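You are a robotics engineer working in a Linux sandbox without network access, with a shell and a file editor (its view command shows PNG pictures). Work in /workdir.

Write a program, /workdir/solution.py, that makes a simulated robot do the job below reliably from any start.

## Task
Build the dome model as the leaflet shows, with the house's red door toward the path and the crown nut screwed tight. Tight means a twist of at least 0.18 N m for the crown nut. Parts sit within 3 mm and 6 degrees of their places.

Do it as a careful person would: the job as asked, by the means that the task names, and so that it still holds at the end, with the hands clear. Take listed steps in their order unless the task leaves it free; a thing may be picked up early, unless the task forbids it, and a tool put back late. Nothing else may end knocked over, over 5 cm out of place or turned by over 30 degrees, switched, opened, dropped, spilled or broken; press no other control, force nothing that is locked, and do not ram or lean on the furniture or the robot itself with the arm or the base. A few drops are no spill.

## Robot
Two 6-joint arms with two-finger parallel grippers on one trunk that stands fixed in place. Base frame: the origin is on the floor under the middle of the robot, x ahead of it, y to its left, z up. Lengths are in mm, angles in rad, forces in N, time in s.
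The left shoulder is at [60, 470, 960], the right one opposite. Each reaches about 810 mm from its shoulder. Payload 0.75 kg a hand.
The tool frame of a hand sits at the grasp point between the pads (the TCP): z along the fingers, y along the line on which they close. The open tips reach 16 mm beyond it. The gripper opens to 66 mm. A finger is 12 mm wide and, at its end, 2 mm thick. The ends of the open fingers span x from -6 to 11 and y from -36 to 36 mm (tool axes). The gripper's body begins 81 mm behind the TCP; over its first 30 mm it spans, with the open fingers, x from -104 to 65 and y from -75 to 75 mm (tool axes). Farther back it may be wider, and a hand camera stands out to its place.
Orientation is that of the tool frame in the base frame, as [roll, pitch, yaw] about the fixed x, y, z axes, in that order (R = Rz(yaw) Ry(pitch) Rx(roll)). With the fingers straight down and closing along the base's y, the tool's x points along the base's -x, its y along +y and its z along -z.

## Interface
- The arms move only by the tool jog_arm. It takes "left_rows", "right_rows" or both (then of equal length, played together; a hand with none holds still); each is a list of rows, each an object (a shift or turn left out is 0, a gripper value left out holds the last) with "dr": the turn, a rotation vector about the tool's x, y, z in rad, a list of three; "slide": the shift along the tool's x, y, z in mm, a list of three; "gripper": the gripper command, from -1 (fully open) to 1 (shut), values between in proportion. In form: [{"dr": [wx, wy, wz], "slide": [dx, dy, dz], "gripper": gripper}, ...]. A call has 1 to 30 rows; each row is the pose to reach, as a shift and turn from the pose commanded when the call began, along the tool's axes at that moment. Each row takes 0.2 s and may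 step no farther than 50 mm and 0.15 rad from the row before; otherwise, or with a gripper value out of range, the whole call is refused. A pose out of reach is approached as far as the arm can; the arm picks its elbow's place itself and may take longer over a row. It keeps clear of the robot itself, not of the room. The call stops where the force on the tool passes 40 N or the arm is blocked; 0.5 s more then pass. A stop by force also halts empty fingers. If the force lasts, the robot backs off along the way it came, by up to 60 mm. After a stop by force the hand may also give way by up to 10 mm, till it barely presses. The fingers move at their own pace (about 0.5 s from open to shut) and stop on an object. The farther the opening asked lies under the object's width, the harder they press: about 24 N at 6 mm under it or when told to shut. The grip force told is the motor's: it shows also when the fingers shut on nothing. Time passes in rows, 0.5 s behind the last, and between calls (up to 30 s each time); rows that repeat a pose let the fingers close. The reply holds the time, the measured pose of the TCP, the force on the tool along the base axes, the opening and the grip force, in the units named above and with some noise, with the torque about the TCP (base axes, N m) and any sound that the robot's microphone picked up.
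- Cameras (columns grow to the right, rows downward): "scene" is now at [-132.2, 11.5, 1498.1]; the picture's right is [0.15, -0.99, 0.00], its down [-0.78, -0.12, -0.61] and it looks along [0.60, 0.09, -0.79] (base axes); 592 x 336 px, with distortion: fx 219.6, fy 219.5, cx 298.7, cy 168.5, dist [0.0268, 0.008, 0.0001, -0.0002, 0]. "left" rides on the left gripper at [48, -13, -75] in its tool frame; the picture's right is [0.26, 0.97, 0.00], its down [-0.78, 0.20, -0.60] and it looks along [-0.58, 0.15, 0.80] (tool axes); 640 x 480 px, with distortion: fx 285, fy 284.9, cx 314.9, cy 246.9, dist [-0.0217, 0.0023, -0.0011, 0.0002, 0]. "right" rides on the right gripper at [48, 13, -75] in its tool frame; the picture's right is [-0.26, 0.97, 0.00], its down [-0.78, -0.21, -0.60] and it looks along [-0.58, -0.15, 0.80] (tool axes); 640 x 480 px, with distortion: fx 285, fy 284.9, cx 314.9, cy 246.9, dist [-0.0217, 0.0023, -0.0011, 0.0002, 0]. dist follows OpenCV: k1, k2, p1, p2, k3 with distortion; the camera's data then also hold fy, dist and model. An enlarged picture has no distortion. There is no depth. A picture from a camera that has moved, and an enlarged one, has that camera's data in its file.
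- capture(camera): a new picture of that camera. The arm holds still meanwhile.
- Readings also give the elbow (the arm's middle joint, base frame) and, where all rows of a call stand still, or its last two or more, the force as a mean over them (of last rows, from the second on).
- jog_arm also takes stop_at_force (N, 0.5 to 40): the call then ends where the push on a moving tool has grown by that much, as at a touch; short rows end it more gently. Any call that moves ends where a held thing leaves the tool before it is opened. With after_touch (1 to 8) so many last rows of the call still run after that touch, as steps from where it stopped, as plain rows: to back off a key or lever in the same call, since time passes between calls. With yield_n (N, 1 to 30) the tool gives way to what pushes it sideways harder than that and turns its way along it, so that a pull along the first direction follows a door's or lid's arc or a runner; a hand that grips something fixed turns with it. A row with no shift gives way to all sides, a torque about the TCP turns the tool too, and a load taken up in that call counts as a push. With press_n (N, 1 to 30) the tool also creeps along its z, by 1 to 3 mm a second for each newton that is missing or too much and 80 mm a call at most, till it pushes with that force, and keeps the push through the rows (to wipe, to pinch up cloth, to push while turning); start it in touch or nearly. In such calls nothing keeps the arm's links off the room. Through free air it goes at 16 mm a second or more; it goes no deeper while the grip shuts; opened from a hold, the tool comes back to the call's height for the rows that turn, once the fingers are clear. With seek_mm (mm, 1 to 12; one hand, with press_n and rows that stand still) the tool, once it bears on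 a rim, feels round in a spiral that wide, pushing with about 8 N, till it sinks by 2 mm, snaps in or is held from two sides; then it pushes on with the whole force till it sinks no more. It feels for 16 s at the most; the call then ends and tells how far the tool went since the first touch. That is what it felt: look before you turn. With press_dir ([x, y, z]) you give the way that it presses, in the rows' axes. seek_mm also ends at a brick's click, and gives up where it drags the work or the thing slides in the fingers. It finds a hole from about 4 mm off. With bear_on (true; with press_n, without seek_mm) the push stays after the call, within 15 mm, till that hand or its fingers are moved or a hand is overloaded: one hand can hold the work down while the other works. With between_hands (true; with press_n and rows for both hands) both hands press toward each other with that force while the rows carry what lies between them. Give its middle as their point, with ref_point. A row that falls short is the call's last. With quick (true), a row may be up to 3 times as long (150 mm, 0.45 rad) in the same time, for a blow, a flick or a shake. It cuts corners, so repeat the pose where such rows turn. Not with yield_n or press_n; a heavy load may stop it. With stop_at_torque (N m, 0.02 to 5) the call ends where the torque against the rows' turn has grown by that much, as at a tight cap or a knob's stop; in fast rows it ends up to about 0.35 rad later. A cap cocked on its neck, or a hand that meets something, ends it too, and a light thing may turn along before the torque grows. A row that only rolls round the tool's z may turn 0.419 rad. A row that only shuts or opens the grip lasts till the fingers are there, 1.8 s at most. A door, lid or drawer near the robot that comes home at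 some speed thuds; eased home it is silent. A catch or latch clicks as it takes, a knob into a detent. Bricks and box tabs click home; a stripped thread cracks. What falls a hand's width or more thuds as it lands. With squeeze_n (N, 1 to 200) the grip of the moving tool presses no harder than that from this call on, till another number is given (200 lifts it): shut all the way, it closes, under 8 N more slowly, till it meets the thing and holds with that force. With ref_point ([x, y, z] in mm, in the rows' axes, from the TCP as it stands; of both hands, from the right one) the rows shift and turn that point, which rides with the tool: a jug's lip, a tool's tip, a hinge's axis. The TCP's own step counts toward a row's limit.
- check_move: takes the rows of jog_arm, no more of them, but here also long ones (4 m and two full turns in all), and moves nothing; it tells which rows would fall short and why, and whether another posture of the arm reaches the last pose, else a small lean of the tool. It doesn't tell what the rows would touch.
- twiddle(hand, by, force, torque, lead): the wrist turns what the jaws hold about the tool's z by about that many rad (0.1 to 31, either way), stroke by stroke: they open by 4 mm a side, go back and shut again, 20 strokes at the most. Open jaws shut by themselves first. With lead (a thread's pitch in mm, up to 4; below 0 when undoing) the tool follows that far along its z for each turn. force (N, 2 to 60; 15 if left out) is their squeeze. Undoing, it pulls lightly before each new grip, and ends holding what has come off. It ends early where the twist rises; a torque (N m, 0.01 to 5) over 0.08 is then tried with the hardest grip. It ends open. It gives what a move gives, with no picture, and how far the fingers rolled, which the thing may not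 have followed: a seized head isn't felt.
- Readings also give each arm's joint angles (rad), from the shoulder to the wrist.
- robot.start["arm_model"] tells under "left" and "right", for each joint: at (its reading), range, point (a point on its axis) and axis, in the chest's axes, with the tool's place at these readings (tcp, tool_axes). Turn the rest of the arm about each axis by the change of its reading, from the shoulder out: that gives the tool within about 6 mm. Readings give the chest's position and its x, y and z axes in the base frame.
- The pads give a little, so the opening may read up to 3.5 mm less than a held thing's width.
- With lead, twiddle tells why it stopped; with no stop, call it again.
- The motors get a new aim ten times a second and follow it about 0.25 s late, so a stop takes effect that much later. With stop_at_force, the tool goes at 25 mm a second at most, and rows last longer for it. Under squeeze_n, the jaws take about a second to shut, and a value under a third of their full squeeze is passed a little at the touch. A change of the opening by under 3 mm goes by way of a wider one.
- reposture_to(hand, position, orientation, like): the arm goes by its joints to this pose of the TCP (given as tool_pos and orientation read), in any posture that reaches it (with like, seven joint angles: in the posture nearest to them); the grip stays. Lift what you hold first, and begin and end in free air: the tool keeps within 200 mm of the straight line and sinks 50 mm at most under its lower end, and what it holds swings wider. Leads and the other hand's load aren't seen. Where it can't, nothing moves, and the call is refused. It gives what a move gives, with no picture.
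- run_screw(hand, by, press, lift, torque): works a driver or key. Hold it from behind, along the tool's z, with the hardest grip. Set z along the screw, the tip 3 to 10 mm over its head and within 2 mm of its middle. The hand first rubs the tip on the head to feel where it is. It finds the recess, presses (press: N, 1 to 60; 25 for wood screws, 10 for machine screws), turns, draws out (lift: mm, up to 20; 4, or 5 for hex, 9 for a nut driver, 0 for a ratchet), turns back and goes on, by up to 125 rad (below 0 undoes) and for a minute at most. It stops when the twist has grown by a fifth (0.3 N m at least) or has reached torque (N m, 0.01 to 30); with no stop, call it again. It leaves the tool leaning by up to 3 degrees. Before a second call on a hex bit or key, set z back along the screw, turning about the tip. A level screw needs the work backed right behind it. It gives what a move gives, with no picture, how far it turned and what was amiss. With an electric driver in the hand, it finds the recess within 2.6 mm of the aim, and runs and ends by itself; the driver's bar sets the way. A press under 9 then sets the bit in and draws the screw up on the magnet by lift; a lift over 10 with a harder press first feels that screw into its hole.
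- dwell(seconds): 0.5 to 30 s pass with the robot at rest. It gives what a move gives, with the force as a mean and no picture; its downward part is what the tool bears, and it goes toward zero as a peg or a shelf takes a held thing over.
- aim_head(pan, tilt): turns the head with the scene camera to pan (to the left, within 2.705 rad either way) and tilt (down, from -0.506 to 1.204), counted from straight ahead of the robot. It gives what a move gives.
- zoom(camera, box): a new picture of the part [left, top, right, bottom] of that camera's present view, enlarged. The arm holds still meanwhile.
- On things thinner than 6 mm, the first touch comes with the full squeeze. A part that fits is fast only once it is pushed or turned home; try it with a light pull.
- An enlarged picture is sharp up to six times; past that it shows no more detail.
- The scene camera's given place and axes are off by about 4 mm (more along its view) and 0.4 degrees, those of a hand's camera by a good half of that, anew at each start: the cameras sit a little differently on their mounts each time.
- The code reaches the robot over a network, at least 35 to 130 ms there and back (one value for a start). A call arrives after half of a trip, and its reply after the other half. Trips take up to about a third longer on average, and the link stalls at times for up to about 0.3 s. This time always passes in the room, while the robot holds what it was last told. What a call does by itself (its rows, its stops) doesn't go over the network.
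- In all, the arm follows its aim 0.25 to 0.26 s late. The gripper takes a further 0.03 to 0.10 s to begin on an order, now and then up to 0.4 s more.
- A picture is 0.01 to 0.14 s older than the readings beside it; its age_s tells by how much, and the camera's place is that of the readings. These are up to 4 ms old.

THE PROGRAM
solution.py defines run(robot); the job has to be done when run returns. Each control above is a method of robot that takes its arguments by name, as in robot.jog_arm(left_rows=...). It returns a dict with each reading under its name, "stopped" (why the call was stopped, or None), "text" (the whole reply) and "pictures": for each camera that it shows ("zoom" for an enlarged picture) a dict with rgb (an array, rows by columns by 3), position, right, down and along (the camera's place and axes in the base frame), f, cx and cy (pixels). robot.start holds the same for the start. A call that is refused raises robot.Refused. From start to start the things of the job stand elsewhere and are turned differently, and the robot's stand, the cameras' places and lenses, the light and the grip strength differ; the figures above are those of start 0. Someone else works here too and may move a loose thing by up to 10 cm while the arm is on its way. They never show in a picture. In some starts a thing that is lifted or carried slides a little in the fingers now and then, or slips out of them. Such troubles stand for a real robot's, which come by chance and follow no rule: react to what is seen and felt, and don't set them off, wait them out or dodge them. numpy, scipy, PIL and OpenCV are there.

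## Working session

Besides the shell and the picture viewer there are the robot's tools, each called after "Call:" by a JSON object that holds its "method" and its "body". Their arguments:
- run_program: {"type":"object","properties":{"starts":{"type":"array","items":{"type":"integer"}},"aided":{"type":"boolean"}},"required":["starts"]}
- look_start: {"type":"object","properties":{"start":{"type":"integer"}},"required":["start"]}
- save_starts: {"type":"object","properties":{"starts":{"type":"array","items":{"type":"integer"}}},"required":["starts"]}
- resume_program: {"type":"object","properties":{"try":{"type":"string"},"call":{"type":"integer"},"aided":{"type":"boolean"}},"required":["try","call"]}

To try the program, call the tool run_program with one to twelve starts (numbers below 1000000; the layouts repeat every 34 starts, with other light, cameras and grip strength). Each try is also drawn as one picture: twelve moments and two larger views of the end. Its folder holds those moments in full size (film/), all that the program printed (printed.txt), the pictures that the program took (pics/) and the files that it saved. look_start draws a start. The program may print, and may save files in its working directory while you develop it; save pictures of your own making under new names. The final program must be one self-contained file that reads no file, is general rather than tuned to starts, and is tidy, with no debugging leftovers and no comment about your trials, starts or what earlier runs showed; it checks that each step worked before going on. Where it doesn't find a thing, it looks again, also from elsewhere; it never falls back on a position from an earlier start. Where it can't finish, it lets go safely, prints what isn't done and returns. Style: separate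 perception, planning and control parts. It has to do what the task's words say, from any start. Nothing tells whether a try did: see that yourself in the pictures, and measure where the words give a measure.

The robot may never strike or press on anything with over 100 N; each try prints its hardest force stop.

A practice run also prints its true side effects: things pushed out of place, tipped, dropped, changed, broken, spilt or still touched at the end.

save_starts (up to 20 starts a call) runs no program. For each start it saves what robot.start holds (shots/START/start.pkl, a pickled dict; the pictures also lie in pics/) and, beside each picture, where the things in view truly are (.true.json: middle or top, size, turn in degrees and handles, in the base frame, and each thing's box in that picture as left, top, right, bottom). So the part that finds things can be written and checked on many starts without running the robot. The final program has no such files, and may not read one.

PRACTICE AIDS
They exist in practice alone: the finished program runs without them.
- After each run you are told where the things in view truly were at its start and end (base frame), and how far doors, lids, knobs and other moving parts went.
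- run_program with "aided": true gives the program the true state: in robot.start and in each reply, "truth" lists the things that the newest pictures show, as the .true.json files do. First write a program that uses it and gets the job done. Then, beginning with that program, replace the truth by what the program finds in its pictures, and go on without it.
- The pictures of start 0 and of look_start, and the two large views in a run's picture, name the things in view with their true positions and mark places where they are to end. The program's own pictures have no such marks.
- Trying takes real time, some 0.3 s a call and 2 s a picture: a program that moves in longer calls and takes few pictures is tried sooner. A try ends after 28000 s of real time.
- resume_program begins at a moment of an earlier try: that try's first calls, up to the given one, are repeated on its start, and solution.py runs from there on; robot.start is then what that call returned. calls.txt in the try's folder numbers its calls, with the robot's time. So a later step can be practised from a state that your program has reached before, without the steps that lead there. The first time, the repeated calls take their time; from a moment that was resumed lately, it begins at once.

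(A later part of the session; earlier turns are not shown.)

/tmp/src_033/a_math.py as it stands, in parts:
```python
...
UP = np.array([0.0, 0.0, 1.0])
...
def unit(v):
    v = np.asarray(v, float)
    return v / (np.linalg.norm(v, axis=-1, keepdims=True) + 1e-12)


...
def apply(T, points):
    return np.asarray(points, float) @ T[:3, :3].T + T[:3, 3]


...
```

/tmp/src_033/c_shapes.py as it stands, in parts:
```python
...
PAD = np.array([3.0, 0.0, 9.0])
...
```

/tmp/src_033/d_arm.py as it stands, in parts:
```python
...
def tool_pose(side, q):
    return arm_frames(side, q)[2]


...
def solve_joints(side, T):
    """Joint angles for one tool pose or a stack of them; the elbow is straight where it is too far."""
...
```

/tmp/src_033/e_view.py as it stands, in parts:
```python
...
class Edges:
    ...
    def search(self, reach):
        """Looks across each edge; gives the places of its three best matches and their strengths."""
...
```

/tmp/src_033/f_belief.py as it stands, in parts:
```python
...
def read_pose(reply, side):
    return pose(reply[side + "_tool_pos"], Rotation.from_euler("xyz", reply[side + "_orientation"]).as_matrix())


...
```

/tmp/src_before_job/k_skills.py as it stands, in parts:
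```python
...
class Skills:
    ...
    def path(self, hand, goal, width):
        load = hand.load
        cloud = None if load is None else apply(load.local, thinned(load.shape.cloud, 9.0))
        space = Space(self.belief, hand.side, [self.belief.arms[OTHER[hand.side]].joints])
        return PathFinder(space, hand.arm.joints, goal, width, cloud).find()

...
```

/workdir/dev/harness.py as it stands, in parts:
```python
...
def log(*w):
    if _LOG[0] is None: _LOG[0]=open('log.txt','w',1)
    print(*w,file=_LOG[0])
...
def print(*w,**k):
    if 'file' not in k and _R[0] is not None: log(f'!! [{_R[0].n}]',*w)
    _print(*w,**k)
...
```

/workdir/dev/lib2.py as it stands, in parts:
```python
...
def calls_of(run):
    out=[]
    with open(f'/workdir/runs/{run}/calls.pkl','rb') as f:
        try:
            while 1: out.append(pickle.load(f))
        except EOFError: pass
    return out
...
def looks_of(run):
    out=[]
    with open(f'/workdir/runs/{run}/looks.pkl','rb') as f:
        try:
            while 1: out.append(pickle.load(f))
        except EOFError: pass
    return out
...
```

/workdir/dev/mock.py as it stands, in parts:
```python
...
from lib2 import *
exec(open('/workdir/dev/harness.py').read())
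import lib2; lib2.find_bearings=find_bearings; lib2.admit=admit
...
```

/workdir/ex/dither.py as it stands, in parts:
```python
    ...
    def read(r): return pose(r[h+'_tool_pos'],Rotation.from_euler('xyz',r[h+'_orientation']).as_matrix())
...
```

Call:
{"method": "run_program", "body": {"starts": [18,0,15,17,52,53,37,41,47,48,35,39]}}

```text
start 18: the program ran to its end; ended at 1238 s after 703 calls; force stops 0; side effects: none; picture: runs/033_start18/film.png
truly, at the start (base frame, mm): plywood rib middle [545.0, 350.0, 818.0], turned -180.0 degrees; plywood rib middle [545.0, 313.0, 818.0], turned -180.0 degrees; plywood rib middle [545.0, 276.0, 818.0], turned -180.0 degrees; plywood rib middle [545.0, 239.0, 818.0], turned -180.0 degrees; plywood rib middle [545.0, 202.0, 818.0], turned -180.0 degrees; plywood rib middle [545.0, 165.0, 818.0], turned -180.0 degrees; model tree middle [446.0, 315.0, 770.0], turned 41.0 degrees; model tree middle [437.0, 135.0, 770.0], turned 160.0 degrees; dome mast middle [515.0, 432.0, 816.0], turned 85.0 degrees; model house middle [359.0, -234.0, 756.0], turned 86.0 degrees; house roof middle [280.0, -132.0, 753.0], turned -6.0 degrees; pink hoop middle [549.0, -417.0, 746.0], turned -79.0 degrees; crown nut middle [338.0, -441.0, 748.0], turned 114.0 degrees; round turf base middle [470.0, -50.0, 761.0], turned -90.0 degrees
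truly, at the end (base frame, mm): plywood rib middle [411.0, -15.0, 827.0], turned 151.0 degrees; plywood rib middle [411.0, -83.0, 827.0], turned -149.0 degrees; plywood rib middle [470.0, 18.0, 827.0], turned 90.0 degrees; plywood rib middle [469.0, -117.0, 827.0], turned -89.0 degrees; plywood rib middle [528.0, -16.0, 827.0], turned 31.0 degrees; plywood rib middle [528.0, -83.0, 827.0], turned -30.0 degrees; model tree middle [503.0, 7.0, 788.0], turned -48.0 degrees; model tree middle [503.0, -105.0, 788.0], turned -170.0 degrees; dome mast middle [470.0, -49.0, 834.0], turned 147.0 degrees; model house middle [408.0, -49.0, 774.0], turned -90.0 degrees; house roof middle [408.0, -49.0, 796.0], turned -90.0 degrees; pink hoop middle [469.0, -49.0, 850.0], turned -2.0 degrees; crown nut middle [470.0, -49.0, 904.0], turned 15.0 degrees
Setback: the right hand lost sight of the roof
The model is built and the crown nut is tight.

start 0: the program ran to its end; ended at 1350 s after 773 calls; force stops 0; side effects: none; picture: runs/033_start0/film.png
truly, at the start (base frame, mm): plywood rib middle [645.0, 400.0, 818.0], turned 180.0 degrees; plywood rib middle [645.0, 363.0, 818.0], turned 180.0 degrees; plywood rib middle [645.0, 326.0, 818.0], turned 180.0 degrees; plywood rib middle [645.0, 289.0, 818.0], turned 180.0 degrees; plywood rib middle [645.0, 252.0, 818.0], turned 180.0 degrees; plywood rib middle [645.0, 215.0, 818.0], turned 180.0 degrees; model tree middle [502.0, 181.0, 770.0], turned -121.0 degrees; model tree middle [603.0, 513.0, 770.0], turned 85.0 degrees; dome mast middle [469.0, 480.0, 816.0], turned 108.0 degrees; model house middle [403.0, -230.0, 756.0], turned -11.0 degrees; house roof middle [550.0, -217.0, 753.0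], turned -73.0 degrees; pink hoop middle [595.0, -395.0, 746.0], turned -1.0 degrees; crown nut middle [412.0, -369.0, 748.0], turned 69.0 degrees; round turf base middle [570.0, 0.0, 761.0], turned -90.0 degrees
truly, at the end (base frame, mm): plywood rib middle [511.0, 35.0, 827.0], turned 150.0 degrees; plywood rib middle [510.0, -32.0, 827.0], turned -150.0 degrees; plywood rib middle [570.0, 68.0, 827.0], turned 90.0 degrees; plywood rib middle [568.0, -67.0, 827.0], turned -90.0 degrees; plywood rib middle [628.0, 34.0, 827.0], turned 30.0 degrees; plywood rib middle [627.0, -34.0, 827.0], turned -30.0 degrees; model tree middle [602.0, -55.0, 788.0], turned -180.0 degrees; model tree middle [602.0, 56.0, 788.0], turned 133.0 degrees; dome mast middle [569.0, 1.0, 834.0], turned 26.0 degrees; model house middle [508.0, 1.0, 774.0], turned -90.0 degrees; house roof middle [508.0, 2.0, 796.0], turned -90.0 degrees; pink hoop middle [569.0, 0.0, 850.0], turned -48.0 degrees; crown nut middle [569.0, 1.0, 904.0], turned -154.0 degrees
The model is built and the crown nut is tight.

start 15: the program ran to its end; ended at 1392 s after 760 calls; force stops 0; side effects: none; picture: runs/033_start15/film.png
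truly, at the start (base frame, mm): plywood rib middle [595.0, 350.0, 818.0], turned 180.0 degrees; plywood rib middle [595.0, 313.0, 818.0], turned 180.0 degrees; plywood rib middle [595.0, 276.0, 818.0], turned 180.0 degrees; plywood rib middle [595.0, 239.0, 818.0], turned 180.0 degrees; plywood rib middle [595.0, 202.0, 818.0], turned 180.0 degrees; plywood rib middle [595.0, 165.0, 818.0], turned 180.0 degrees; model tree middle [476.0, 252.0, 770.0], turned -122.0 degrees; model tree middle [356.0, 271.0, 770.0], turned -57.0 degrees; dome mast middle [393.0, 158.0, 816.0], turned -39.0 degrees; model house middle [346.0, -523.0, 756.0], turned -110.0 degrees; house roof middle [464.0, -328.0, 753.0], turned -8.0 degrees; pink hoop middle [626.0, -385.0, 746.0], turned -86.0 degrees; crown nut middle [352.0, -321.0, 748.0], turned -125.0 degrees; round turf base middle [520.0, -50.0, 761.0], turned -90.0 degrees
truly, at the end (base frame, mm): plywood rib middle [463.0, -17.0, 827.0], turned 149.0 degrees; plywood rib middle [461.0, -84.0, 827.0], turned -151.0 degrees; plywood rib middle [522.0, 15.0, 827.0], turned 89.0 degrees; plywood rib middle [518.0, -119.0, 827.0], turned -91.0 degrees; plywood rib middle [579.0, -20.0, 827.0], turned 29.0 degrees; plywood rib middle [577.0, -88.0, 827.0], turned -31.0 degrees; model tree middle [552.0, -109.0, 788.0], turned -154.0 degrees; model tree middle [554.0, 3.0, 788.0], turned 0.0 degrees; dome mast middle [520.0, -52.0, 834.0], turned -154.0 degrees; model house middle [458.0, -50.0, 774.0], turned -91.0 degrees; house roof middle [459.0, -50.0, 796.0], turned -91.0 degrees; pink hoop middle [520.0, -51.0, 850.0], turned -43.0 degrees; crown nut middle [520.0, -52.0, 904.0], turned 153.0 degrees
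The model is built and the crown nut is tight.

start 17: the program ran to its end; ended at 1495 s after 830 calls; force stops 0; side effects: none; picture: runs/033_start17/film.png
truly, at the start (base frame, mm): plywood rib middle [595.0, 350.0, 818.0], turned 180.0 degrees; plywood rib middle [595.0, 313.0, 818.0], turned 180.0 degrees; plywood rib middle [595.0, 276.0, 818.0], turned 180.0 degrees; plywood rib middle [595.0, 239.0, 818.0], turned 180.0 degrees; plywood rib middle [595.0, 202.0, 818.0], turned 180.0 degrees; plywood rib middle [595.0, 165.0, 818.0], turned 180.0 degrees; model tree middle [364.0, 399.0, 770.0], turned 180.0 degrees; model tree middle [453.0, 313.0, 779.0], turned 28.0 degrees; dome mast middle [379.0, 145.0, 816.0], turned -69.0 degrees; model house middle [409.0, -249.0, 756.0], turned 86.0 degrees; house roof middle [395.0, -333.0, 753.0], turned -96.0 degrees; pink hoop middle [643.0, -434.0, 746.0], turned -72.0 degrees; crown nut middle [404.0, -402.0, 748.0], turned 59.0 degrees; round turf base middle [520.0, -50.0, 761.0], turned -90.0 degrees
truly, at the end (base frame, mm): plywood rib middle [467.0, -12.0, 827.0], turned 153.0 degrees; plywood rib middle [469.0, -80.0, 827.0], turned -147.0 degrees; plywood rib middle [524.0, 24.0, 827.0], turned 93.0 degrees; plywood rib middle [528.0, -112.0, 827.0], turned -87.0 degrees; plywood rib middle [584.0, -8.0, 827.0], turned 33.0 degrees; plywood rib middle [585.0, -76.0, 827.0], turned -27.0 degrees; model tree middle [557.0, 13.0, 788.0], turned -29.0 degrees; model tree middle [561.0, -99.0, 788.0], turned -90.0 degrees; dome mast middle [526.0, -44.0, 834.0], turned -31.0 degrees; model house middle [464.0, -46.0, 774.0], turned -88.0 degrees; house roof middle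 [465.0, -46.0, 796.0], turned 92.0 degrees; pink hoop middle [526.0, -45.0, 850.0], turned -11.0 degrees; crown nut middle [526.0, -44.0, 904.0], turned -28.0 degrees
Setback: the right hand lost sight of the house
Setback: the right arm stopped: stopped in row 7 (right hand): the held thing left the tool; the commanded pose is now the measured one
The model is built and the crown nut is tight.

start 52: the program ran to its end; ended at 1438 s after 766 calls; force stops 0; side effects: none; picture: runs/033_start52/film.png
truly, at the start (base frame, mm): plywood rib middle [545.0, 350.0, 818.0], turned 180.0 degrees; plywood rib middle [545.0, 313.0, 818.0], turned 180.0 degrees; plywood rib middle [545.0, 276.0, 818.0], turned 180.0 degrees; plywood rib middle [545.0, 239.0, 818.0], turned 180.0 degrees; plywood rib middle [545.0, 202.0, 818.0], turned 180.0 degrees; plywood rib middle [545.0, 165.0, 818.0], turned 180.0 degrees; model tree middle [446.0, 315.0, 770.0], turned 41.0 degrees; model tree middle [437.0, 135.0, 770.0], turned 160.0 degrees; dome mast middle [515.0, 432.0, 816.0], turned 85.0 degrees; model house middle [359.0, -234.0, 756.0], turned 86.0 degrees; house roof middle [280.0, -132.0, 753.0], turned -6.0 degrees; pink hoop middle [549.0, -417.0, 746.0], turned -79.0 degrees; crown nut middle [338.0, -441.0, 748.0], turned 114.0 degrees; round turf base middle [470.0, -50.0, 761.0], turned -90.0 degrees
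truly, at the end (base frame, mm): plywood rib middle [411.0, -24.0, 827.0], turned 145.0 degrees; plywood rib middle [403.0, -91.0, 827.0], turned -156.0 degrees; plywood rib middle [473.0, 2.0, 827.0], turned 84.0 degrees; plywood rib middle [457.0, -132.0, 827.0], turned -95.0 degrees; plywood rib middle [527.0, -38.0, 827.0], turned 25.0 degrees; plywood rib middle [520.0, -105.0, 827.0], turned -36.0 degrees; model tree middle [504.0, -12.0, 788.0], turned -37.0 degrees; model tree middle [492.0, -124.0, 788.0], turned 169.0 degrees; dome mast middle [465.0, -65.0, 834.0], turned 140.0 degrees; model house middle [404.0, -58.0, 774.0], turned -96.0 degrees; house roof middle [404.0, -57.0, 796.0], turned -96.0 degrees; pink hoop middle [466.0, -64.0, 850.0], turned -23.0 degrees; crown nut middle [465.0, -65.0, 904.0], turned 5.0 degrees
Setback: the fingers came off the nut
Setback: the fingers came off the nut
The model is built and the crown nut is tight.

start 53: the program ran to its end; ended at 1233 s after 692 calls; force stops 0; side effects: none; picture: runs/033_start53/film.png
truly, at the start (base frame, mm): plywood rib middle [545.0, 300.0, 818.0], turned 180.0 degrees; plywood rib middle [545.0, 263.0, 818.0], turned 180.0 degrees; plywood rib middle [545.0, 226.0, 818.0], turned 180.0 degrees; plywood rib middle [545.0, 189.0, 818.0], turned 180.0 degrees; plywood rib middle [545.0, 152.0, 818.0], turned 180.0 degrees; plywood rib middle [545.0, 115.0, 818.0], turned 180.0 degrees; model tree middle [539.0, 339.0, 779.0], turned 91.0 degrees; model tree middle [324.0, 389.0, 770.0], turned -128.0 degrees; dome mast middle [414.0, 396.0, 816.0], turned 71.0 degrees; model house middle [320.0, -434.0, 756.0], turned 29.0 degrees; house roof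 middle [335.0, -533.0, 753.0], turned -172.0 degrees; pink hoop middle [535.0, -437.0, 746.0], turned -111.0 degrees; crown nut middle [324.0, -348.0, 748.0], turned -127.0 degrees; round turf base middle [470.0, -100.0, 761.0], turned -90.0 degrees
truly, at the end (base frame, mm): plywood rib middle [411.0, -66.0, 827.0], turned 150.0 degrees; plywood rib middle [411.0, -133.0, 827.0], turned -150.0 degrees; plywood rib middle [470.0, -33.0, 827.0], turned 90.0 degrees; plywood rib middle [468.0, -168.0, 827.0], turned -90.0 degrees; plywood rib middle [529.0, -67.0, 827.0], turned 30.0 degrees; plywood rib middle [527.0, -135.0, 827.0], turned -30.0 degrees; model tree middle [502.0, -157.0, 788.0], turned 94.0 degrees; model tree middle [503.0, -45.0, 788.0], turned 84.0 degrees; dome mast middle [469.0, -101.0, 834.0], turned 146.0 degrees; model house middle [407.0, -100.0, 774.0], turned -90.0 degrees; house roof middle [407.0, -100.0, 796.0], turned -90.0 degrees; pink hoop middle [470.0, -100.0, 850.0], turned -39.0 degrees; crown nut middle [469.0, -101.0, 904.0], turned 130.0 degrees
The model is built and the crown nut is tight.

start 37: the program ran to its end; ended at 1569 s after 830 calls; force stops 0; side effects: none; picture: runs/033_start37/film.png
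truly, at the start (base frame, mm): plywood rib middle [645.0, 400.0, 818.0], turned -180.0 degrees; plywood rib middle [645.0, 363.0, 818.0], turned -180.0 degrees; plywood rib middle [645.0, 326.0, 818.0], turned -180.0 degrees; plywood rib middle [645.0, 289.0, 818.0], turned -180.0 degrees; plywood rib middle [645.0, 252.0, 818.0], turned -180.0 degrees; plywood rib middle [645.0, 215.0, 818.0], turned -180.0 degrees; model tree middle [545.0, 293.0, 770.0], turned 172.0 degrees; model tree middle [549.0, 194.0, 770.0], turned -164.0 degrees; dome mast middle [636.0, 521.0, 816.0], turned 146.0 degrees; model house middle [486.0, -495.0, 756.0], turned 4.0 degrees; house roof middle [414.0, -268.0, 753.0], turned 119.0 degrees; pink hoop middle [588.0, -303.0, 746.0], turned -90.0 degrees; crown nut middle [416.0, -402.0, 748.0], turned -17.0 degrees; round turf base middle [570.0, 0.0, 761.0], turned -90.0 degrees
truly, at the end (base frame, mm): plywood rib middle [512.0, 35.0, 827.0], turned 150.0 degrees; plywood rib middle [512.0, -32.0, 827.0], turned -150.0 degrees; plywood rib middle [571.0, 68.0, 827.0], turned 90.0 degrees; plywood rib middle [570.0, -66.0, 827.0], turned -90.0 degrees; plywood rib middle [629.0, 34.0, 827.0], turned 31.0 degrees; plywood rib middle [629.0, -34.0, 827.0], turned -30.0 degrees; model tree middle [603.0, 56.0, 788.0], turned 124.0 degrees; model tree middle [604.0, -55.0, 788.0], turned 149.0 degrees; dome mast middle [570.0, 1.0, 834.0], turned 146.0 degrees; model house middle [509.0, 1.0, 774.0], turned -90.0 degrees; house roof middle [509.0, 2.0, 796.0], turned 90.0 degrees; pink hoop middle [571.0, 2.0, 850.0], turned -41.0 degrees; crown nut middle [570.0, 1.0, 904.0], turned -115.0 degrees
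The model is built and the crown nut is tight.

start 41: the program ran to its end; ended at 1494 s after 788 calls; force stops 0; side effects: none; picture: runs/033_start41/film.png
truly, at the start (base frame, mm): plywood rib middle [645.0, 400.0, 818.0], turned -180.0 degrees; plywood rib middle [645.0, 363.0, 818.0], turned -180.0 degrees; plywood rib middle [645.0, 326.0, 818.0], turned -180.0 degrees; plywood rib middle [645.0, 289.0, 818.0], turned -180.0 degrees; plywood rib middle [645.0, 252.0, 818.0], turned -180.0 degrees; plywood rib middle [645.0, 215.0, 818.0], turned -180.0 degrees; model tree middle [478.0, 498.0, 770.0], turned -71.0 degrees; model tree middle [639.0, 446.0, 779.0], turned -174.0 degrees; dome mast middle [412.0, 332.0, 816.0], turned 57.0 degrees; model house middle [424.0, -233.0, 756.0], turned -49.0 degrees; house roof middle [529.0, -529.0, 753.0], turned -139.0 degrees; pink hoop middle [643.0, -333.0, 746.0], turned -82.0 degrees; crown nut middle [426.0, -390.0, 748.0], turned 75.0 degrees; round turf base middle [570.0, 0.0, 761.0], turned -90.0 degrees
truly, at the end (base frame, mm): plywood rib middle [512.0, 35.0, 827.0], turned 150.0 degrees; plywood rib middle [512.0, -33.0, 827.0], turned -149.0 degrees; plywood rib middle [571.0, 68.0, 827.0], turned 90.0 degrees; plywood rib middle [570.0, -67.0, 827.0], turned -90.0 degrees; plywood rib middle [630.0, 34.0, 827.0], turned 31.0 degrees; plywood rib middle [629.0, -34.0, 827.0], turned -30.0 degrees; model tree middle [603.0, 57.0, 788.0], turned 35.0 degrees; model tree middle [604.0, -55.0, 788.0], turned -175.0 degrees; dome mast middle [570.0, 0.0, 834.0], turned 147.0 degrees; model house middle [509.0, 1.0, 774.0], turned -90.0 degrees; house roof middle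 [509.0, 1.0, 796.0], turned -90.0 degrees; pink hoop middle [570.0, 0.0, 850.0], turned -51.0 degrees; crown nut middle [570.0, 0.0, 904.0], turned 5.0 degrees
The model is built and the crown nut is tight.

start 47: the program ran to its end; ended at 1295 s after 717 calls; force stops 0; side effects: none; picture: runs/033_start47/film.png
truly, at the start (base frame, mm): plywood rib middle [545.0, 400.0, 818.0], turned 180.0 degrees; plywood rib middle [545.0, 363.0, 818.0], turned 180.0 degrees; plywood rib middle [545.0, 326.0, 818.0], turned 180.0 degrees; plywood rib middle [545.0, 289.0, 818.0], turned 180.0 degrees; plywood rib middle [545.0, 252.0, 818.0], turned 180.0 degrees; plywood rib middle [545.0, 215.0, 818.0], turned 180.0 degrees; model tree middle [290.0, 287.0, 770.0], turned -145.0 degrees; model tree middle [419.0, 458.0, 770.0], turned 156.0 degrees; dome mast middle [340.0, 213.0, 816.0], turned 137.0 degrees; model house middle [289.0, -279.0, 756.0], turned 82.0 degrees; house roof middle [282.0, -126.0, 753.0], turned -92.0 degrees; pink hoop middle [482.0, -320.0, 746.0], turned 87.0 degrees; crown nut middle [347.0, -480.0, 748.0], turned 78.0 degrees; round turf base middle [470.0, 0.0, 761.0], turned -90.0 degrees
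truly, at the end (base frame, mm): plywood rib middle [412.0, 34.0, 827.0], turned 150.0 degrees; plywood rib middle [410.0, -33.0, 827.0], turned -150.0 degrees; plywood rib middle [471.0, 67.0, 827.0], turned 90.0 degrees; plywood rib middle [469.0, -69.0, 827.0], turned -90.0 degrees; plywood rib middle [528.0, 32.0, 827.0], turned 30.0 degrees; plywood rib middle [527.0, -35.0, 827.0], turned -30.0 degrees; model tree middle [502.0, -56.0, 788.0], turned -84.0 degrees; model tree middle [503.0, 55.0, 788.0], turned 48.0 degrees; dome mast middle [470.0, -1.0, 834.0], turned 86.0 degrees; model house middle [407.0, 0.0, 774.0], turned -90.0 degrees; house roof middle [408.0, 0.0, 796.0], turned -90.0 degrees; pink hoop middle [471.0, -1.0, 850.0], turned -63.0 degrees; crown nut middle [470.0, 0.0, 904.0], turned -54.0 degrees
The model is built and the crown nut is tight.

start 48: the program ran to its end; ended at 1343 s after 726 calls; force stops 0; side effects: none; picture: runs/033_start48/film.png
truly, at the start (base frame, mm): plywood rib middle [595.0, 450.0, 818.0], turned 180.0 degrees; plywood rib middle [595.0, 413.0, 818.0], turned 180.0 degrees; plywood rib middle [595.0, 376.0, 818.0], turned 180.0 degrees; plywood rib middle [595.0, 339.0, 818.0], turned 180.0 degrees; plywood rib middle [595.0, 302.0, 818.0], turned 180.0 degrees; plywood rib middle [595.0, 265.0, 818.0], turned 180.0 degrees; model tree middle [408.0, 562.0, 770.0], turned 139.0 degrees; model tree middle [582.0, 554.0, 770.0], turned 63.0 degrees; dome mast middle [342.0, 356.0, 816.0], turned 175.0 degrees; model house middle [347.0, -194.0, 756.0], turned 80.0 degrees; house roof middle [465.0, -430.0, 753.0], turned 27.0 degrees; pink hoop middle [541.0, -246.0,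 746.0], turned -89.0 degrees; crown nut middle [333.0, -325.0, 748.0], turned 143.0 degrees; round turf base middle [520.0, 50.0, 761.0], turned -90.0 degrees
truly, at the end (base frame, mm): plywood rib middle [463.0, 92.0, 827.0], turned 148.0 degrees; plywood rib middle [459.0, 25.0, 827.0], turned -152.0 degrees; plywood rib middle [523.0, 122.0, 827.0], turned 88.0 degrees; plywood rib middle [516.0, -13.0, 827.0], turned -92.0 degrees; plywood rib middle [580.0, 86.0, 827.0], turned 28.0 degrees; plywood rib middle [577.0, 18.0, 827.0], turned -32.0 degrees; model tree middle [554.0, 110.0, 788.0], turned 167.0 degrees; model tree middle [550.0, -2.0, 788.0], turned 45.0 degrees; dome mast middle [519.0, 55.0, 834.0], turned -96.0 degrees; model house middle [457.0, 58.0, 774.0], turned -92.0 degrees; house roof middle [458.0, 58.0, 796.0], turned -92.0 degrees; pink hoop middle [520.0, 54.0, 850.0], turned -31.0 degrees; crown nut middle [519.0, 55.0, 904.0], turned 89.0 degrees
The model is built and the crown nut is tight.

start 35: the program ran to its end; ended at 1462 s after 763 calls; force stops 0; side effects: none; picture: runs/033_start35/film.png
truly, at the start (base frame, mm): plywood rib middle [645.0, 400.0, 818.0], turned 180.0 degrees; plywood rib middle [645.0, 363.0, 818.0], turned 180.0 degrees; plywood rib middle [645.0, 326.0, 818.0], turned 180.0 degrees; plywood rib middle [645.0, 289.0, 818.0], turned 180.0 degrees; plywood rib middle [645.0, 252.0, 818.0], turned 180.0 degrees; plywood rib middle [645.0, 215.0, 818.0], turned 180.0 degrees; model tree middle [391.0, 259.0, 770.0], turned -31.0 degrees; model tree middle [535.0, 518.0, 770.0], turned 168.0 degrees; dome mast middle [517.0, 233.0, 816.0], turned -49.0 degrees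; model house middle [495.0, -509.0, 756.0], turned 96.0 degrees; house roof middle [406.0, -518.0, 753.0], turned 58.0 degrees; pink hoop middle [602.0, -295.0, 746.0], turned -7.0 degrees; crown nut middle [409.0, -329.0, 748.0], turned 42.0 degrees; round turf base middle [570.0, 0.0, 761.0], turned -90.0 degrees
truly, at the end (base frame, mm): plywood rib middle [512.0, 34.0, 827.0], turned 150.0 degrees; plywood rib middle [511.0, -33.0, 827.0], turned -150.0 degrees; plywood rib middle [571.0, 67.0, 827.0], turned 90.0 degrees; plywood rib middle [569.0, -68.0, 827.0], turned -90.0 degrees; plywood rib middle [629.0, 33.0, 827.0], turned 30.0 degrees; plywood rib middle [628.0, -35.0, 827.0], turned -30.0 degrees; model tree middle [603.0, -56.0, 788.0], turned -47.0 degrees; model tree middle [603.0, 56.0, 788.0], turned -144.0 degrees; dome mast middle [570.0, 0.0, 834.0], turned -94.0 degrees; model house middle [508.0, 0.0, 774.0], turned -90.0 degrees; house roof middle [509.0, 0.0, 796.0], turned -90.0 degrees; pink hoop middle [570.0, -1.0, 850.0], turned 82.0 degrees; crown nut middle [570.0, 0.0, 904.0], turned -86.0 degrees
The model is built and the crown nut is tight.

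start 39: the program ran to its end; ended at 1374 s after 748 calls; force stops 0; side effects: none; picture: runs/033_start39/film.png
truly, at the start (base frame, mm): plywood rib middle [595.0, 400.0, 818.0], turned 180.0 degrees; plywood rib middle [595.0, 363.0, 818.0], turned 180.0 degrees; plywood rib middle [595.0, 326.0, 818.0], turned 180.0 degrees; plywood rib middle [595.0, 289.0, 818.0], turned 180.0 degrees; plywood rib middle [595.0, 252.0, 818.0], turned 180.0 degrees; plywood rib middle [595.0, 215.0, 818.0], turned 180.0 degrees; model tree middle [572.0, 441.0, 779.0], turned 168.0 degrees; model tree middle [332.0, 101.0, 770.0], turned 92.0 degrees; dome mast middle [411.0, 485.0, 816.0], turned 35.0 degrees; model house middle [433.0, -502.0, 756.0], turned -29.0 degrees; house roof middle [332.0, -267.0, 753.0], turned 162.0 degrees; pink hoop middle [509.0, -297.0, 746.0], turned -95.0 degrees; crown nut middle [536.0, -473.0, 748.0], turned 107.0 degrees; round turf base middle [520.0, 0.0, 761.0], turned -90.0 degrees
truly, at the end (base frame, mm): plywood rib middle [461.0, 35.0, 827.0], turned 150.0 degrees; plywood rib middle [461.0, -33.0, 827.0], turned -150.0 degrees; plywood rib middle [521.0, 68.0, 827.0], turned 90.0 degrees; plywood rib middle [519.0, -68.0, 827.0], turned -90.0 degrees; plywood rib middle [579.0, 33.0, 827.0], turned 30.0 degrees; plywood rib middle [578.0, -34.0, 827.0], turned -30.0 degrees; model tree middle [553.0, 56.0, 788.0], turned -178.0 degrees; model tree middle [553.0, -56.0, 788.0], turned 90.0 degrees; dome mast middle [520.0, 0.0, 834.0], turned -94.0 degrees; model house middle [458.0, 0.0, 774.0], turned -90.0 degrees; house roof middle [459.0, -1.0, 796.0], turned -90.0 degrees; pink hoop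 middle [519.0, -1.0, 850.0], turned 9.0 degrees; crown nut middle [520.0, 0.0, 904.0], turned -159.0 degrees
The model is built and the crown nut is tight.
```

```bash
cd /workdir; for s in 18 17 52; do echo "=== $s"; grep -n -B9 -A9 "Setback" runs/033_start$s/log.txt | cut -c1-180; done
```

```text
=== 18
57-   [82] look left: base:0.66/292 house:0.79/89
58-   placed house [-0.54 -0.22  0.13 -0.04  0.17 -0.09] misfit 0.18
59-   [83] look scene: house:0.68/56
60-== checkpoint 83 roof
61-   [84] look scene: base:0.72/267 rack:0.73/250 mast:0.78/64 house:0.38/35 roof:0.86/31 rib:0.85/30 rib:0.84/29 tree:0.80/19 tree:0.86/16 rib:0.82/16 rib:0.86/15 rib:0.73/12
62-   [85] look scene: base:0.74/248 hoop:0.87/47 roof:0.78/32 house:0.44/31 nut:0.83/25
63-[85] step roof pick 0.11 right [ 0.  0. 16.] 50.0 0.2s
64-   [87] look right: base:0.76/267 rack:0.62/112 roof:0.84/76 tree:0.74/33 rib:0.58/27 tree:0.67/26 rib:0.63/16 rib:0.54/13 house:0.74/12
65-   [90] look right: roof:0.14/108
66:!! [90] Setback: the right hand lost sight of the roof
67-== checkpoint 90 recover
68-   [95] look scene: base:0.71/298 rack:0.75/254 mast:0.79/63 house:0.47/45 rib:0.82/43 rib:0.87/41 rib:0.84/39 rib:0.86/35 rib:0.85/33 roof:0.00/32 rib:0.86/32 tree:0.83/19 tree
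69-   [96] look scene: base:0.72/297 hoop:0.84/146 house:0.54/44 roof:0.00/32 nut:0.83/25
70-   [97] look scene: roof:0.00/70
71-   [98] look scene: roof:0.00/70
72-   [99] admit scene roof False [1.]
73-   [100] admit scene roof False [1.]
74-   [101] look scene: base:0.73/298 rack:0.72/264 mast:0.81/62 house:0.48/47 rib:0.84/43 rib:0.87/41 rib:0.83/38 rib:0.86/35 rib:0.86/34 rib:0.86/33 tree:0.80/19 tree:0.86/16
75-   [102] admit scene roof False [-0.62]
=== 17
36-   [50] look right: base:0.75/289 rack:0.67/171 hoop:0.85/82 rib:0.82/48 rib:0.82/46 rib:0.82/46 rib:0.82/44 rib:0.81/40 rib:0.77/38
37-   [53] look right: base:0.75/298 rack:0.70/186 house:0.75/75 rib:0.68/33 rib:0.75/28 mast:0.80/27 tree:0.81/23 rib:0.25/8 rib:0.24/4
38-   [56] look left: base:0.68/293 rack:0.74/241 hoop:0.84/80 rib:0.85/49 rib:0.82/39 tree:0.79/32 rib:0.85/18 rib:0.79/17
39-   [57] admit left mast True [0.53 0.53] [384.31 152.63 815.42] [-0. -0.  1.] 142
40-   [58] look scene: house:0.81/51
41-== checkpoint 58 house
42-[58] step house pick 0.41 right [ 0.  0. 25.] 34.0 0.4s
43-   [61] look right: base:0.77/279 hoop:0.87/61 house:0.84/57 roof:0.86/32
44-   [64] look right: house:0.00/105
45:!! [64] Setback: the right hand lost sight of the house
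46-== checkpoint 64 recover
47-   [70] look scene: base:0.75/298 rack:0.76/257 mast:0.84/60 rib:0.80/42 rib:0.84/42 rib:0.81/41 rib:0.85/40 rib:0.83/34 rib:0.87/33 tree:0.86/20 tree:0.85/18
48-   [71] look scene: base:0.76/293 hoop:0.85/141 roof:0.76/32 house:0.00/31 nut:0.83/26
49-   [72] look scene: house:0.00/52
50-   [73] look scene: house:0.00/52
51-   [74] admit scene house False [1.]
52-   [75] admit scene house False [1.]
53-   [76] look scene: base:0.77/299 rack:0.74/264 mast:0.83/63 rib:0.81/44 rib:0.86/42 rib:0.84/41 rib:0.83/35 rib:0.87/33 rib:0.83/33 tree:0.86/20 tree:0.85/18
54-   [77] admit scene house False [-0.41]
--
491-   [673] look left: hoop:0.81/193 base:0.82/137 rib:0.83/77 rib:0.75/75 mast:0.80/66 rib:0.78/64 rib:0.83/51 rib:0.86/29 rib:0.86/20 nut:0.75/17
492-   nut True 141.55 mast [ 0.08 -0.18 17.82  0.35  0.87] base [-0.7   0.35  0.82]
493-   [679] look left: hoop:0.72/195 base:0.79/134 rib:0.82/76 rib:0.75/75 rib:0.72/66 mast:0.80/65 rib:0.82/51 nut:0.71/37 rib:0.86/27 rib:0.86/23
494-   [680] look right: hoop:0.84/184 rib:0.86/57 rib:0.84/53 rib:0.84/52 nut:0.81/48 mast:0.84/41 base:0.77/29 rib:0.80/22 rib:0.80/14
495-   nut True 141.64 mast [ 0.03 -0.12 18.01 -0.07  0.92] base [1.47 1.98 1.68]
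496-   [687] stroke 115 to 345 twist 0.03 w 23.4 24.6 [0.95 1.44 0.8 ]
497-   [688] look left: hoop:0.76/195 base:0.79/138 rib:0.82/74 rib:0.74/74 mast:0.80/65 rib:0.74/65 rib:0.84/48 rib:0.86/28 rib:0.85/23 nut:0.75/15
498-   nut True 141.37 mast [ 0.06 -0.17 17.67  0.27  0.62] base [1.81 2.08 1.54]
499-   [694] ! stopped in row 7 (right hand): the held thing left the tool; the commanded pose is now the measured one
500:!! [694] Setback: the right arm stopped: stopped in row 7 (right hand): the held thing left the tool; the commanded pose is now the measured one
501-== checkpoint 694 recover
502-   [701] look scene: base:0.68/236 rack:0.80/230 hoop:0.80/158 rib:0.68/37 rib:0.85/35 house:0.35/29 rib:0.66/27 mast:0.74/24 roof:0.19/21 rib:0.68/19 rib:0.70/18 tree:0.79/14 
503-   [702] look scene: base:0.72/235 hoop:0.80/154 rib:0.74/34 rib:0.77/34 rib:0.71/28 house:0.35/27 mast:0.82/24 rib:0.62/22 roof:0.40/21 rib:0.78/17 tree:0.66/15 rib:0.72/14 nu
504-   [704] look left: base:0.69/269 rack:0.68/133 hoop:0.75/123 rib:0.57/65 rib:0.76/62 rib:0.77/50 rib:0.68/45 mast:0.53/35 house:0.33/17 roof:0.74/16 nut:0.61/11
505-   [706] look right: base:0.68/268 hoop:0.76/120 rack:0.55/65 rib:0.72/64 rib:0.80/55 rib:0.78/46 rib:0.73/43 mast:0.56/31 roof:0.57/18 house:0.53/13 nut:0.57/13 tree:0.54/11
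506-   [707] look left: base:0.62/284 hoop:0.77/218 rib:0.59/114 rib:0.79/103 rib:0.72/78 rib:0.80/75 mast:0.74/45 roof:0.83/26 rib:0.86/19 nut:0.58/17 tree:0.73/16 house:0.61/15
507-   [708] look right: base:0.65/277 hoop:0.78/213 rib:0.72/102 rib:0.80/96 rib:0.81/83 rib:0.76/73 mast:0.73/45 roof:0.83/23 tree:0.74/20 nut:0.48/20 rib:0.87/17
508-   inspect house 0.21 roof 0.18 right tree 0.06 left tree 0.13 mast 0.08 rib 1 0.32 rib 2 0.23 rib 3 0.16 rib 4 0.16 rib 5 0.30 rib 6 0.07 hoop 0.49 crown nut 0.10
509-== checkpoint 708 screw
=== 52
501-   [675] look left: hoop:0.70/219 base:0.76/127 rib:0.83/87 rib:0.81/83 rib:0.78/65 mast:0.84/53 rib:0.60/47 rib:0.83/37 nut:0.51/15 rib:0.85/13
502-   nut True 138.2 mast [-0.07 -0.06 17.89 -0.27 -0.03] base [-1.    0.13  0.4 ]
503-   [678] stroke 8 to 437 twist 0.31 w 23.9 20.4 [-1.25  0.31 -0.77]
504-   [679] stroke 8 to 429 twist 0.22 w 24.7 20.5 [-0.88  0.64 -0.12]
505-   [680] stroke 8 to 421 twist 0.17 w 25.1 20.4 [0.16 0.03 0.26]
506-   [681] stroke 8 to 413 twist 0.02 w 23.9 17.5 [ 1.69 -0.89  0.64]
507-   [682] stroke 8 to 405 twist 0.05 w 23.2 17.2 [ 3.17 -2.24  1.1 ]
508-   [683] stroke 8 to 397 twist 0.15 w 23.2 17.3 [ 4.49 -2.7   1.07]
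509-   [684] stroke 8 to 389 twist -0.01 w 21.7 18.1 [ 5.97 -4.05  1.22]
510:!! [685] Setback: the fingers came off the nut
511-== checkpoint 685 recover
512-   [692] look scene: base:0.68/234 rack:0.76/231 hoop:0.82/163 house:0.44/35 rib:0.70/34 rib:0.78/33 mast:0.71/27 roof:0.50/24 rib:0.50/21 rib:0.61/19 rib:0.40/14 rib:0.73/14 t
513-   [693] look scene: base:0.73/231 hoop:0.84/159 rib:0.68/37 house:0.44/34 rib:0.67/33 mast:0.73/25 roof:0.51/22 rib:0.76/21 rib:0.78/20 rib:0.67/20 rib:0.55/15 nut:0.42/8
514-   [695] look left: base:0.63/270 rack:0.70/127 hoop:0.77/126 rib:0.51/73 rib:0.68/63 rib:0.72/44 rib:0.67/41 mast:0.55/29 roof:0.62/19 tree:0.79/14 house:0.47/12 nut:0.35/9
515-   [697] look right: base:0.65/265 hoop:0.76/122 rack:0.50/64 rib:0.71/62 rib:0.58/61 rib:0.68/49 rib:0.67/42 mast:0.64/28 house:0.55/15 roof:0.66/15 tree:0.54/12 nut:0.54/12
516-   [698] look left: base:0.63/276 hoop:0.80/212 rib:0.54/118 rib:0.75/95 rib:0.81/80 rib:0.74/71 mast:0.70/44 roof:0.86/23 tree:0.68/21 nut:0.62/19 rib:0.85/17
517-   [699] look right: base:0.62/277 hoop:0.80/215 rib:0.77/105 rib:0.66/102 rib:0.71/80 rib:0.72/74 mast:0.72/42 roof:0.86/21 tree:0.85/16 rib:0.86/16 house:0.59/15 nut:0.74/12
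518-   inspect house 0.26 roof 0.28 right tree 0.11 left tree 0.15 mast 0.49 rib 1 0.46 rib 2 0.40 rib 3 0.49 rib 4 0.37 rib 5 0.18 rib 6 0.34 hoop 0.13 crown nut 0.15
519-== checkpoint 699 screw
--
524-   nut True 138.2 mast [ 0.09 -0.34 17.85 -0.07 -0.02] base [-2.31 -6.46 -1.93]
525-   swing right -25.0 484.99999999999994 325.0 left
526-   [711] stroke 8 to 437 twist 0.36 w 23.6 21.4 [ 0.23  0.63 -1.6 ]
527-   [712] stroke 8 to 429 twist 0.33 w 24.3 20.1 [ 0.11  1.53 -1.42]
528-   [713] stroke 8 to 421 twist 0.28 w 25.1 19.8 [ 0.81  2.15 -0.91]
529-   [714] stroke 8 to 413 twist 0.07 w 24.3 18.4 [ 2.44  1.44 -0.42]
530-   [715] stroke 8 to 405 twist 0.12 w 23.6 18.3 [ 3.35 -0.63  0.04]
531-   [716] stroke 8 to 397 twist 0.09 w 23.2 19.7 [ 4.14 -2.87 -0.24]
532-   [717] stroke 8 to 389 twist 0.04 w 22.0 19.2 [ 5.8  -3.43 -0.27]
533:!! [718] Setback: the fingers came off the nut
534-== checkpoint 718 recover
535-   [724] look scene: rack:0.77/235 base:0.26/234 hoop:0.24/163 rib:0.44/35 rib:0.39/32 house:0.34/31 mast:0.00/26 rib:0.45/22 roof:0.11/20 rib:0.18/17 rib:0.14/16 tree:0.07/13 
536-   [725] look scene: base:0.27/229 hoop:0.26/160 rib:0.42/37 rib:0.39/34 house:0.30/32 mast:0.00/25 roof:0.26/22 rib:0.42/21 rib:0.12/20 rib:0.11/19 rib:0.22/18 tree:0.06/15 nu
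537-   [726] look scene: base:0.76/266
538-   [728] look left: base:0.66/276 hoop:0.78/119 rack:0.70/112 rib:0.50/77 rib:0.77/60 rib:0.73/42 rib:0.76/39 mast:0.59/33 roof:0.70/20 house:0.45/16 tree:0.67/13 rib:0.85/13 n
539-   [730] look right: base:0.67/264 hoop:0.79/120 rib:0.65/62 rib:0.70/59 rack:0.59/58 rib:0.65/44 rib:0.69/42 mast:0.72/27 house:0.40/23 roof:0.62/18 rib:0.69/15 nut:0.58/13
540-   [731] look left: base:0.66/281 hoop:0.79/211 rib:0.55/121 rib:0.79/93 rib:0.79/76 rib:0.76/61 mast:0.76/42 roof:0.81/29 tree:0.80/22 rib:0.80/22 house:0.61/19 nut:0.61/14
541-   [732] look right: base:0.64/289 hoop:0.81/208 rib:0.67/110 rib:0.80/90 rib:0.78/74 rib:0.73/73 mast:0.75/42 house:0.40/28 roof:0.74/28 rib:0.83/27 tree:0.80/15 nut:0.67/14
542-   inspect house 0.25 roof 0.27 right tree 0.07 left tree 0.04 mast 0.49 rib 1 0.24 rib 2 0.20 rib 3 0.42 rib 4 0.23 rib 5 0.22 rib 6 0.22 hoop 0.32 crown nut 0.07
```

```bash
cd /workdir; cat > /tmp/t6.py <<'E'
import sys; sys.path.insert(0,'/workdir/dev')
from lib2 import *
import re
for d in sorted(glob.glob('/workdir/runs/033_start*')):
    run=os.path.basename(d); L=open(d+'/log.txt').read()
    m=re.search(r'swing (\w+) (\S+) (\S+) (\S+)',L); side=m[1]
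    n0=int(re.search(r'checkpoint (\d+) screw',L)[1]); C=calls_of(run); out=[]
    LK=looks_of(run)
    for i,(n,name,a,r,t) in enumerate(C):
        rows=a.get(side+'_rows')
        if n>n0 and rows and len(rows)==1 and rows[0].get('gripper')==1:
            p=[c for c in C[:i] if side+'_width' in c[3]][-1][3]
            lk=[l for l in LK if l[0]<n][-1]; lr=[c for c in C if c[0]<=lk[0] and side+'_width' in c[3]][-1][3]
            err=lk[4][side][0]-solve_joints(side,read_pose(lr,side)); nut=[t for t in lk[3] if t[0]=='nut'][0][1]
            res=[]
            for rr in (p,r):
                T=tool_pose(side,solve_joints(side,read_pose(rr,side))+err); lat=unit(T[:3,1]*(1,1,0)); fw=np.cross(lat,UP); fw*=np.sign(fw@-T[:3,0])
                v=apply(T,PAD)-nut[:3,3]; res.append((v@fw,v@lat,v[2]))
            out.append((n,*res[0],*np.subtract(res[1],res[0]),r[side+'_width']))
    o=np.array(out); print(run,m.groups(),len(o)); print('   mean',o[:,1:7].mean(0).round(1),'sd',o[:,1:7].std(0).round(1))
    if run[-2:] in('17',): print(o.round(1))
E
python3 /tmp/t6.py
```

```text
033_start0 ('left', '-45.0', '710.0', '645.0') 35
   mean [ 0.1 -0.4 16.6  0.2 -0.1 -0.7] sd [0.5 0.8 0.9 0.4 0.4 0.6]
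033_start15 ('right', '-40.0', '465.0', '335.0') 19
   mean [ 0.2 -0.1 17.4  0.3 -0.1 -1.3] sd [0.7 0.7 1.3 0.6 0.6 1.2]
033_start17 ('right', '-35.0', '460.0', '345.0') 25
   mean [ 0.6  0.4 16.9 -1.  -0.7 -0.1] sd [0.7 0.9 1.1 3.6 2.  1.2]
[[620.    1.3  -0.3  17.7   1.5   0.8   0.   23.7]
 [626.    1.1  -0.5  19.4  -0.2   0.8  -1.   25.2]
 [632.    0.6   1.1  17.4   0.2   0.5  -0.1  23.4]
 [639.    0.3   0.4  19.    0.1   0.1  -0.2  25.2]
 [646.    0.5   1.4  16.3  -0.2   0.1  -3.   34.3]
 [652.    0.1   0.2  16.5  -0.1  -0.    0.6  25.2]
 [658.    0.7   1.8  15.9   0.4  -0.1   1.7  23.7]
 [664.    0.5   1.6  15.4 -12.5  -6.8   2.2   0. ]
 [670.   -1.5  -0.7  16.    0.2  -0.   -1.1  23.9]
 [676.    0.4   1.8  15.4 -12.1  -6.7   2.    0. ]
 [685.   -0.2   0.6  16.6   0.2  -0.    0.2  23.7]
 [693.   -0.4   1.2  15.1  -6.2  -3.2   2.3  20.3]
 [720.    2.1   1.1  18.5   0.5  -0.5  -0.3  24.7]
 [727.    1.5   1.3  17.1  -0.1  -0.3   0.2  25.2]
 [735.    1.1   0.9  15.9  -0.2  -1.8   0.9  23.4]
 [741.    1.   -0.7  16.7   0.2   0.   -0.4  25.2]
 [747.    1.3  -0.7  16.2   0.    0.   -1.5  34.3]
 [753.    1.1  -1.   17.8   0.1  -0.3  -0.2  25.2]
 [759.    1.3  -0.4  17.6   0.3   0.2  -1.   23.4]
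 [765.    0.5   0.3  16.9   0.5   0.1  -0.4  25.2]
 [771.    1.   -1.   16.8   0.7   0.1  -0.2  23.7]
 [777.    0.5   0.1  17.7  -0.1  -0.3  -1.   25.2]
 [789.    0.   -0.2  17.1   0.8   0.2  -0.7  23.7]
 [807.    0.5   0.9  16.2   0.5  -0.    0.1  24.7]
 [814.    0.8   0.3  17.2   0.1  -0.   -0.4  25. ]]
033_start18 ('right', '-25.0', '479.99999999999994', '330.0') 17
   mean [ 0.1  0.7 16.1 -0.2  0.2 -0.6] sd [0.6 0.6 1.3 0.4 0.6 1.6]
033_start35 ('right', '-45.0', '440.0', '365.0') 31
   mean [-0.6  0.4 16.5  0.3 -0.4 -1.6] sd [0.8 0.8 1.4 0.8 0.6 1.6]
033_start37 ('right', '-45.0', '440.0', '365.0') 31
   mean [ 0.4  0.4 18.  -0.2 -0.3 -1.6] sd [0.6 0.9 1.5 0.6 0.6 1.1]
033_start39 ('left', '-45.0', '365.0', '260.0') 22
   mean [-0.8 -0.2 15.9 -0.1 -0.3 -2.2] sd [0.5 0.6 1.1 0.6 0.4 1. ]
033_start41 ('left', '-45.0', '710.0', '645.0') 36
   mean [-0.7 -0.6 16.1 -0.2 -0.4 -2.4] sd [0.8 1.1 0.9 0.6 0.6 1. ]
033_start47 ('right', '-40.0', '474.99999999999994', '345.0') 18
   mean [ 0.4 -0.8 17.  -0.1 -0.4 -1.6] sd [0.6 0.5 1.3 0.6 0.5 1.4]
033_start48 ('left', '-40.0', '380.0', '255.0') 19
   mean [-0.8 -0.1 16.2  0.2  0.  -2.4] sd [0.8 0.6 1.  0.5 0.6 1.5]
033_start52 ('right', '-40.0', '484.99999999999994', '325.0') 19
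   mean [ 0.  -0.3 17.5  0.1 -0.1 -2.5] sd [1.1 0.4 1.1 0.3 0.3 1. ]
033_start53 ('right', '0.0', '565.0', '265.0') 10
   mean [ 0.7  0.2 15.2 -0.2  0.3 -1.3] sd [1.2 1.3 1.  0.4 0.4 1. ]
```

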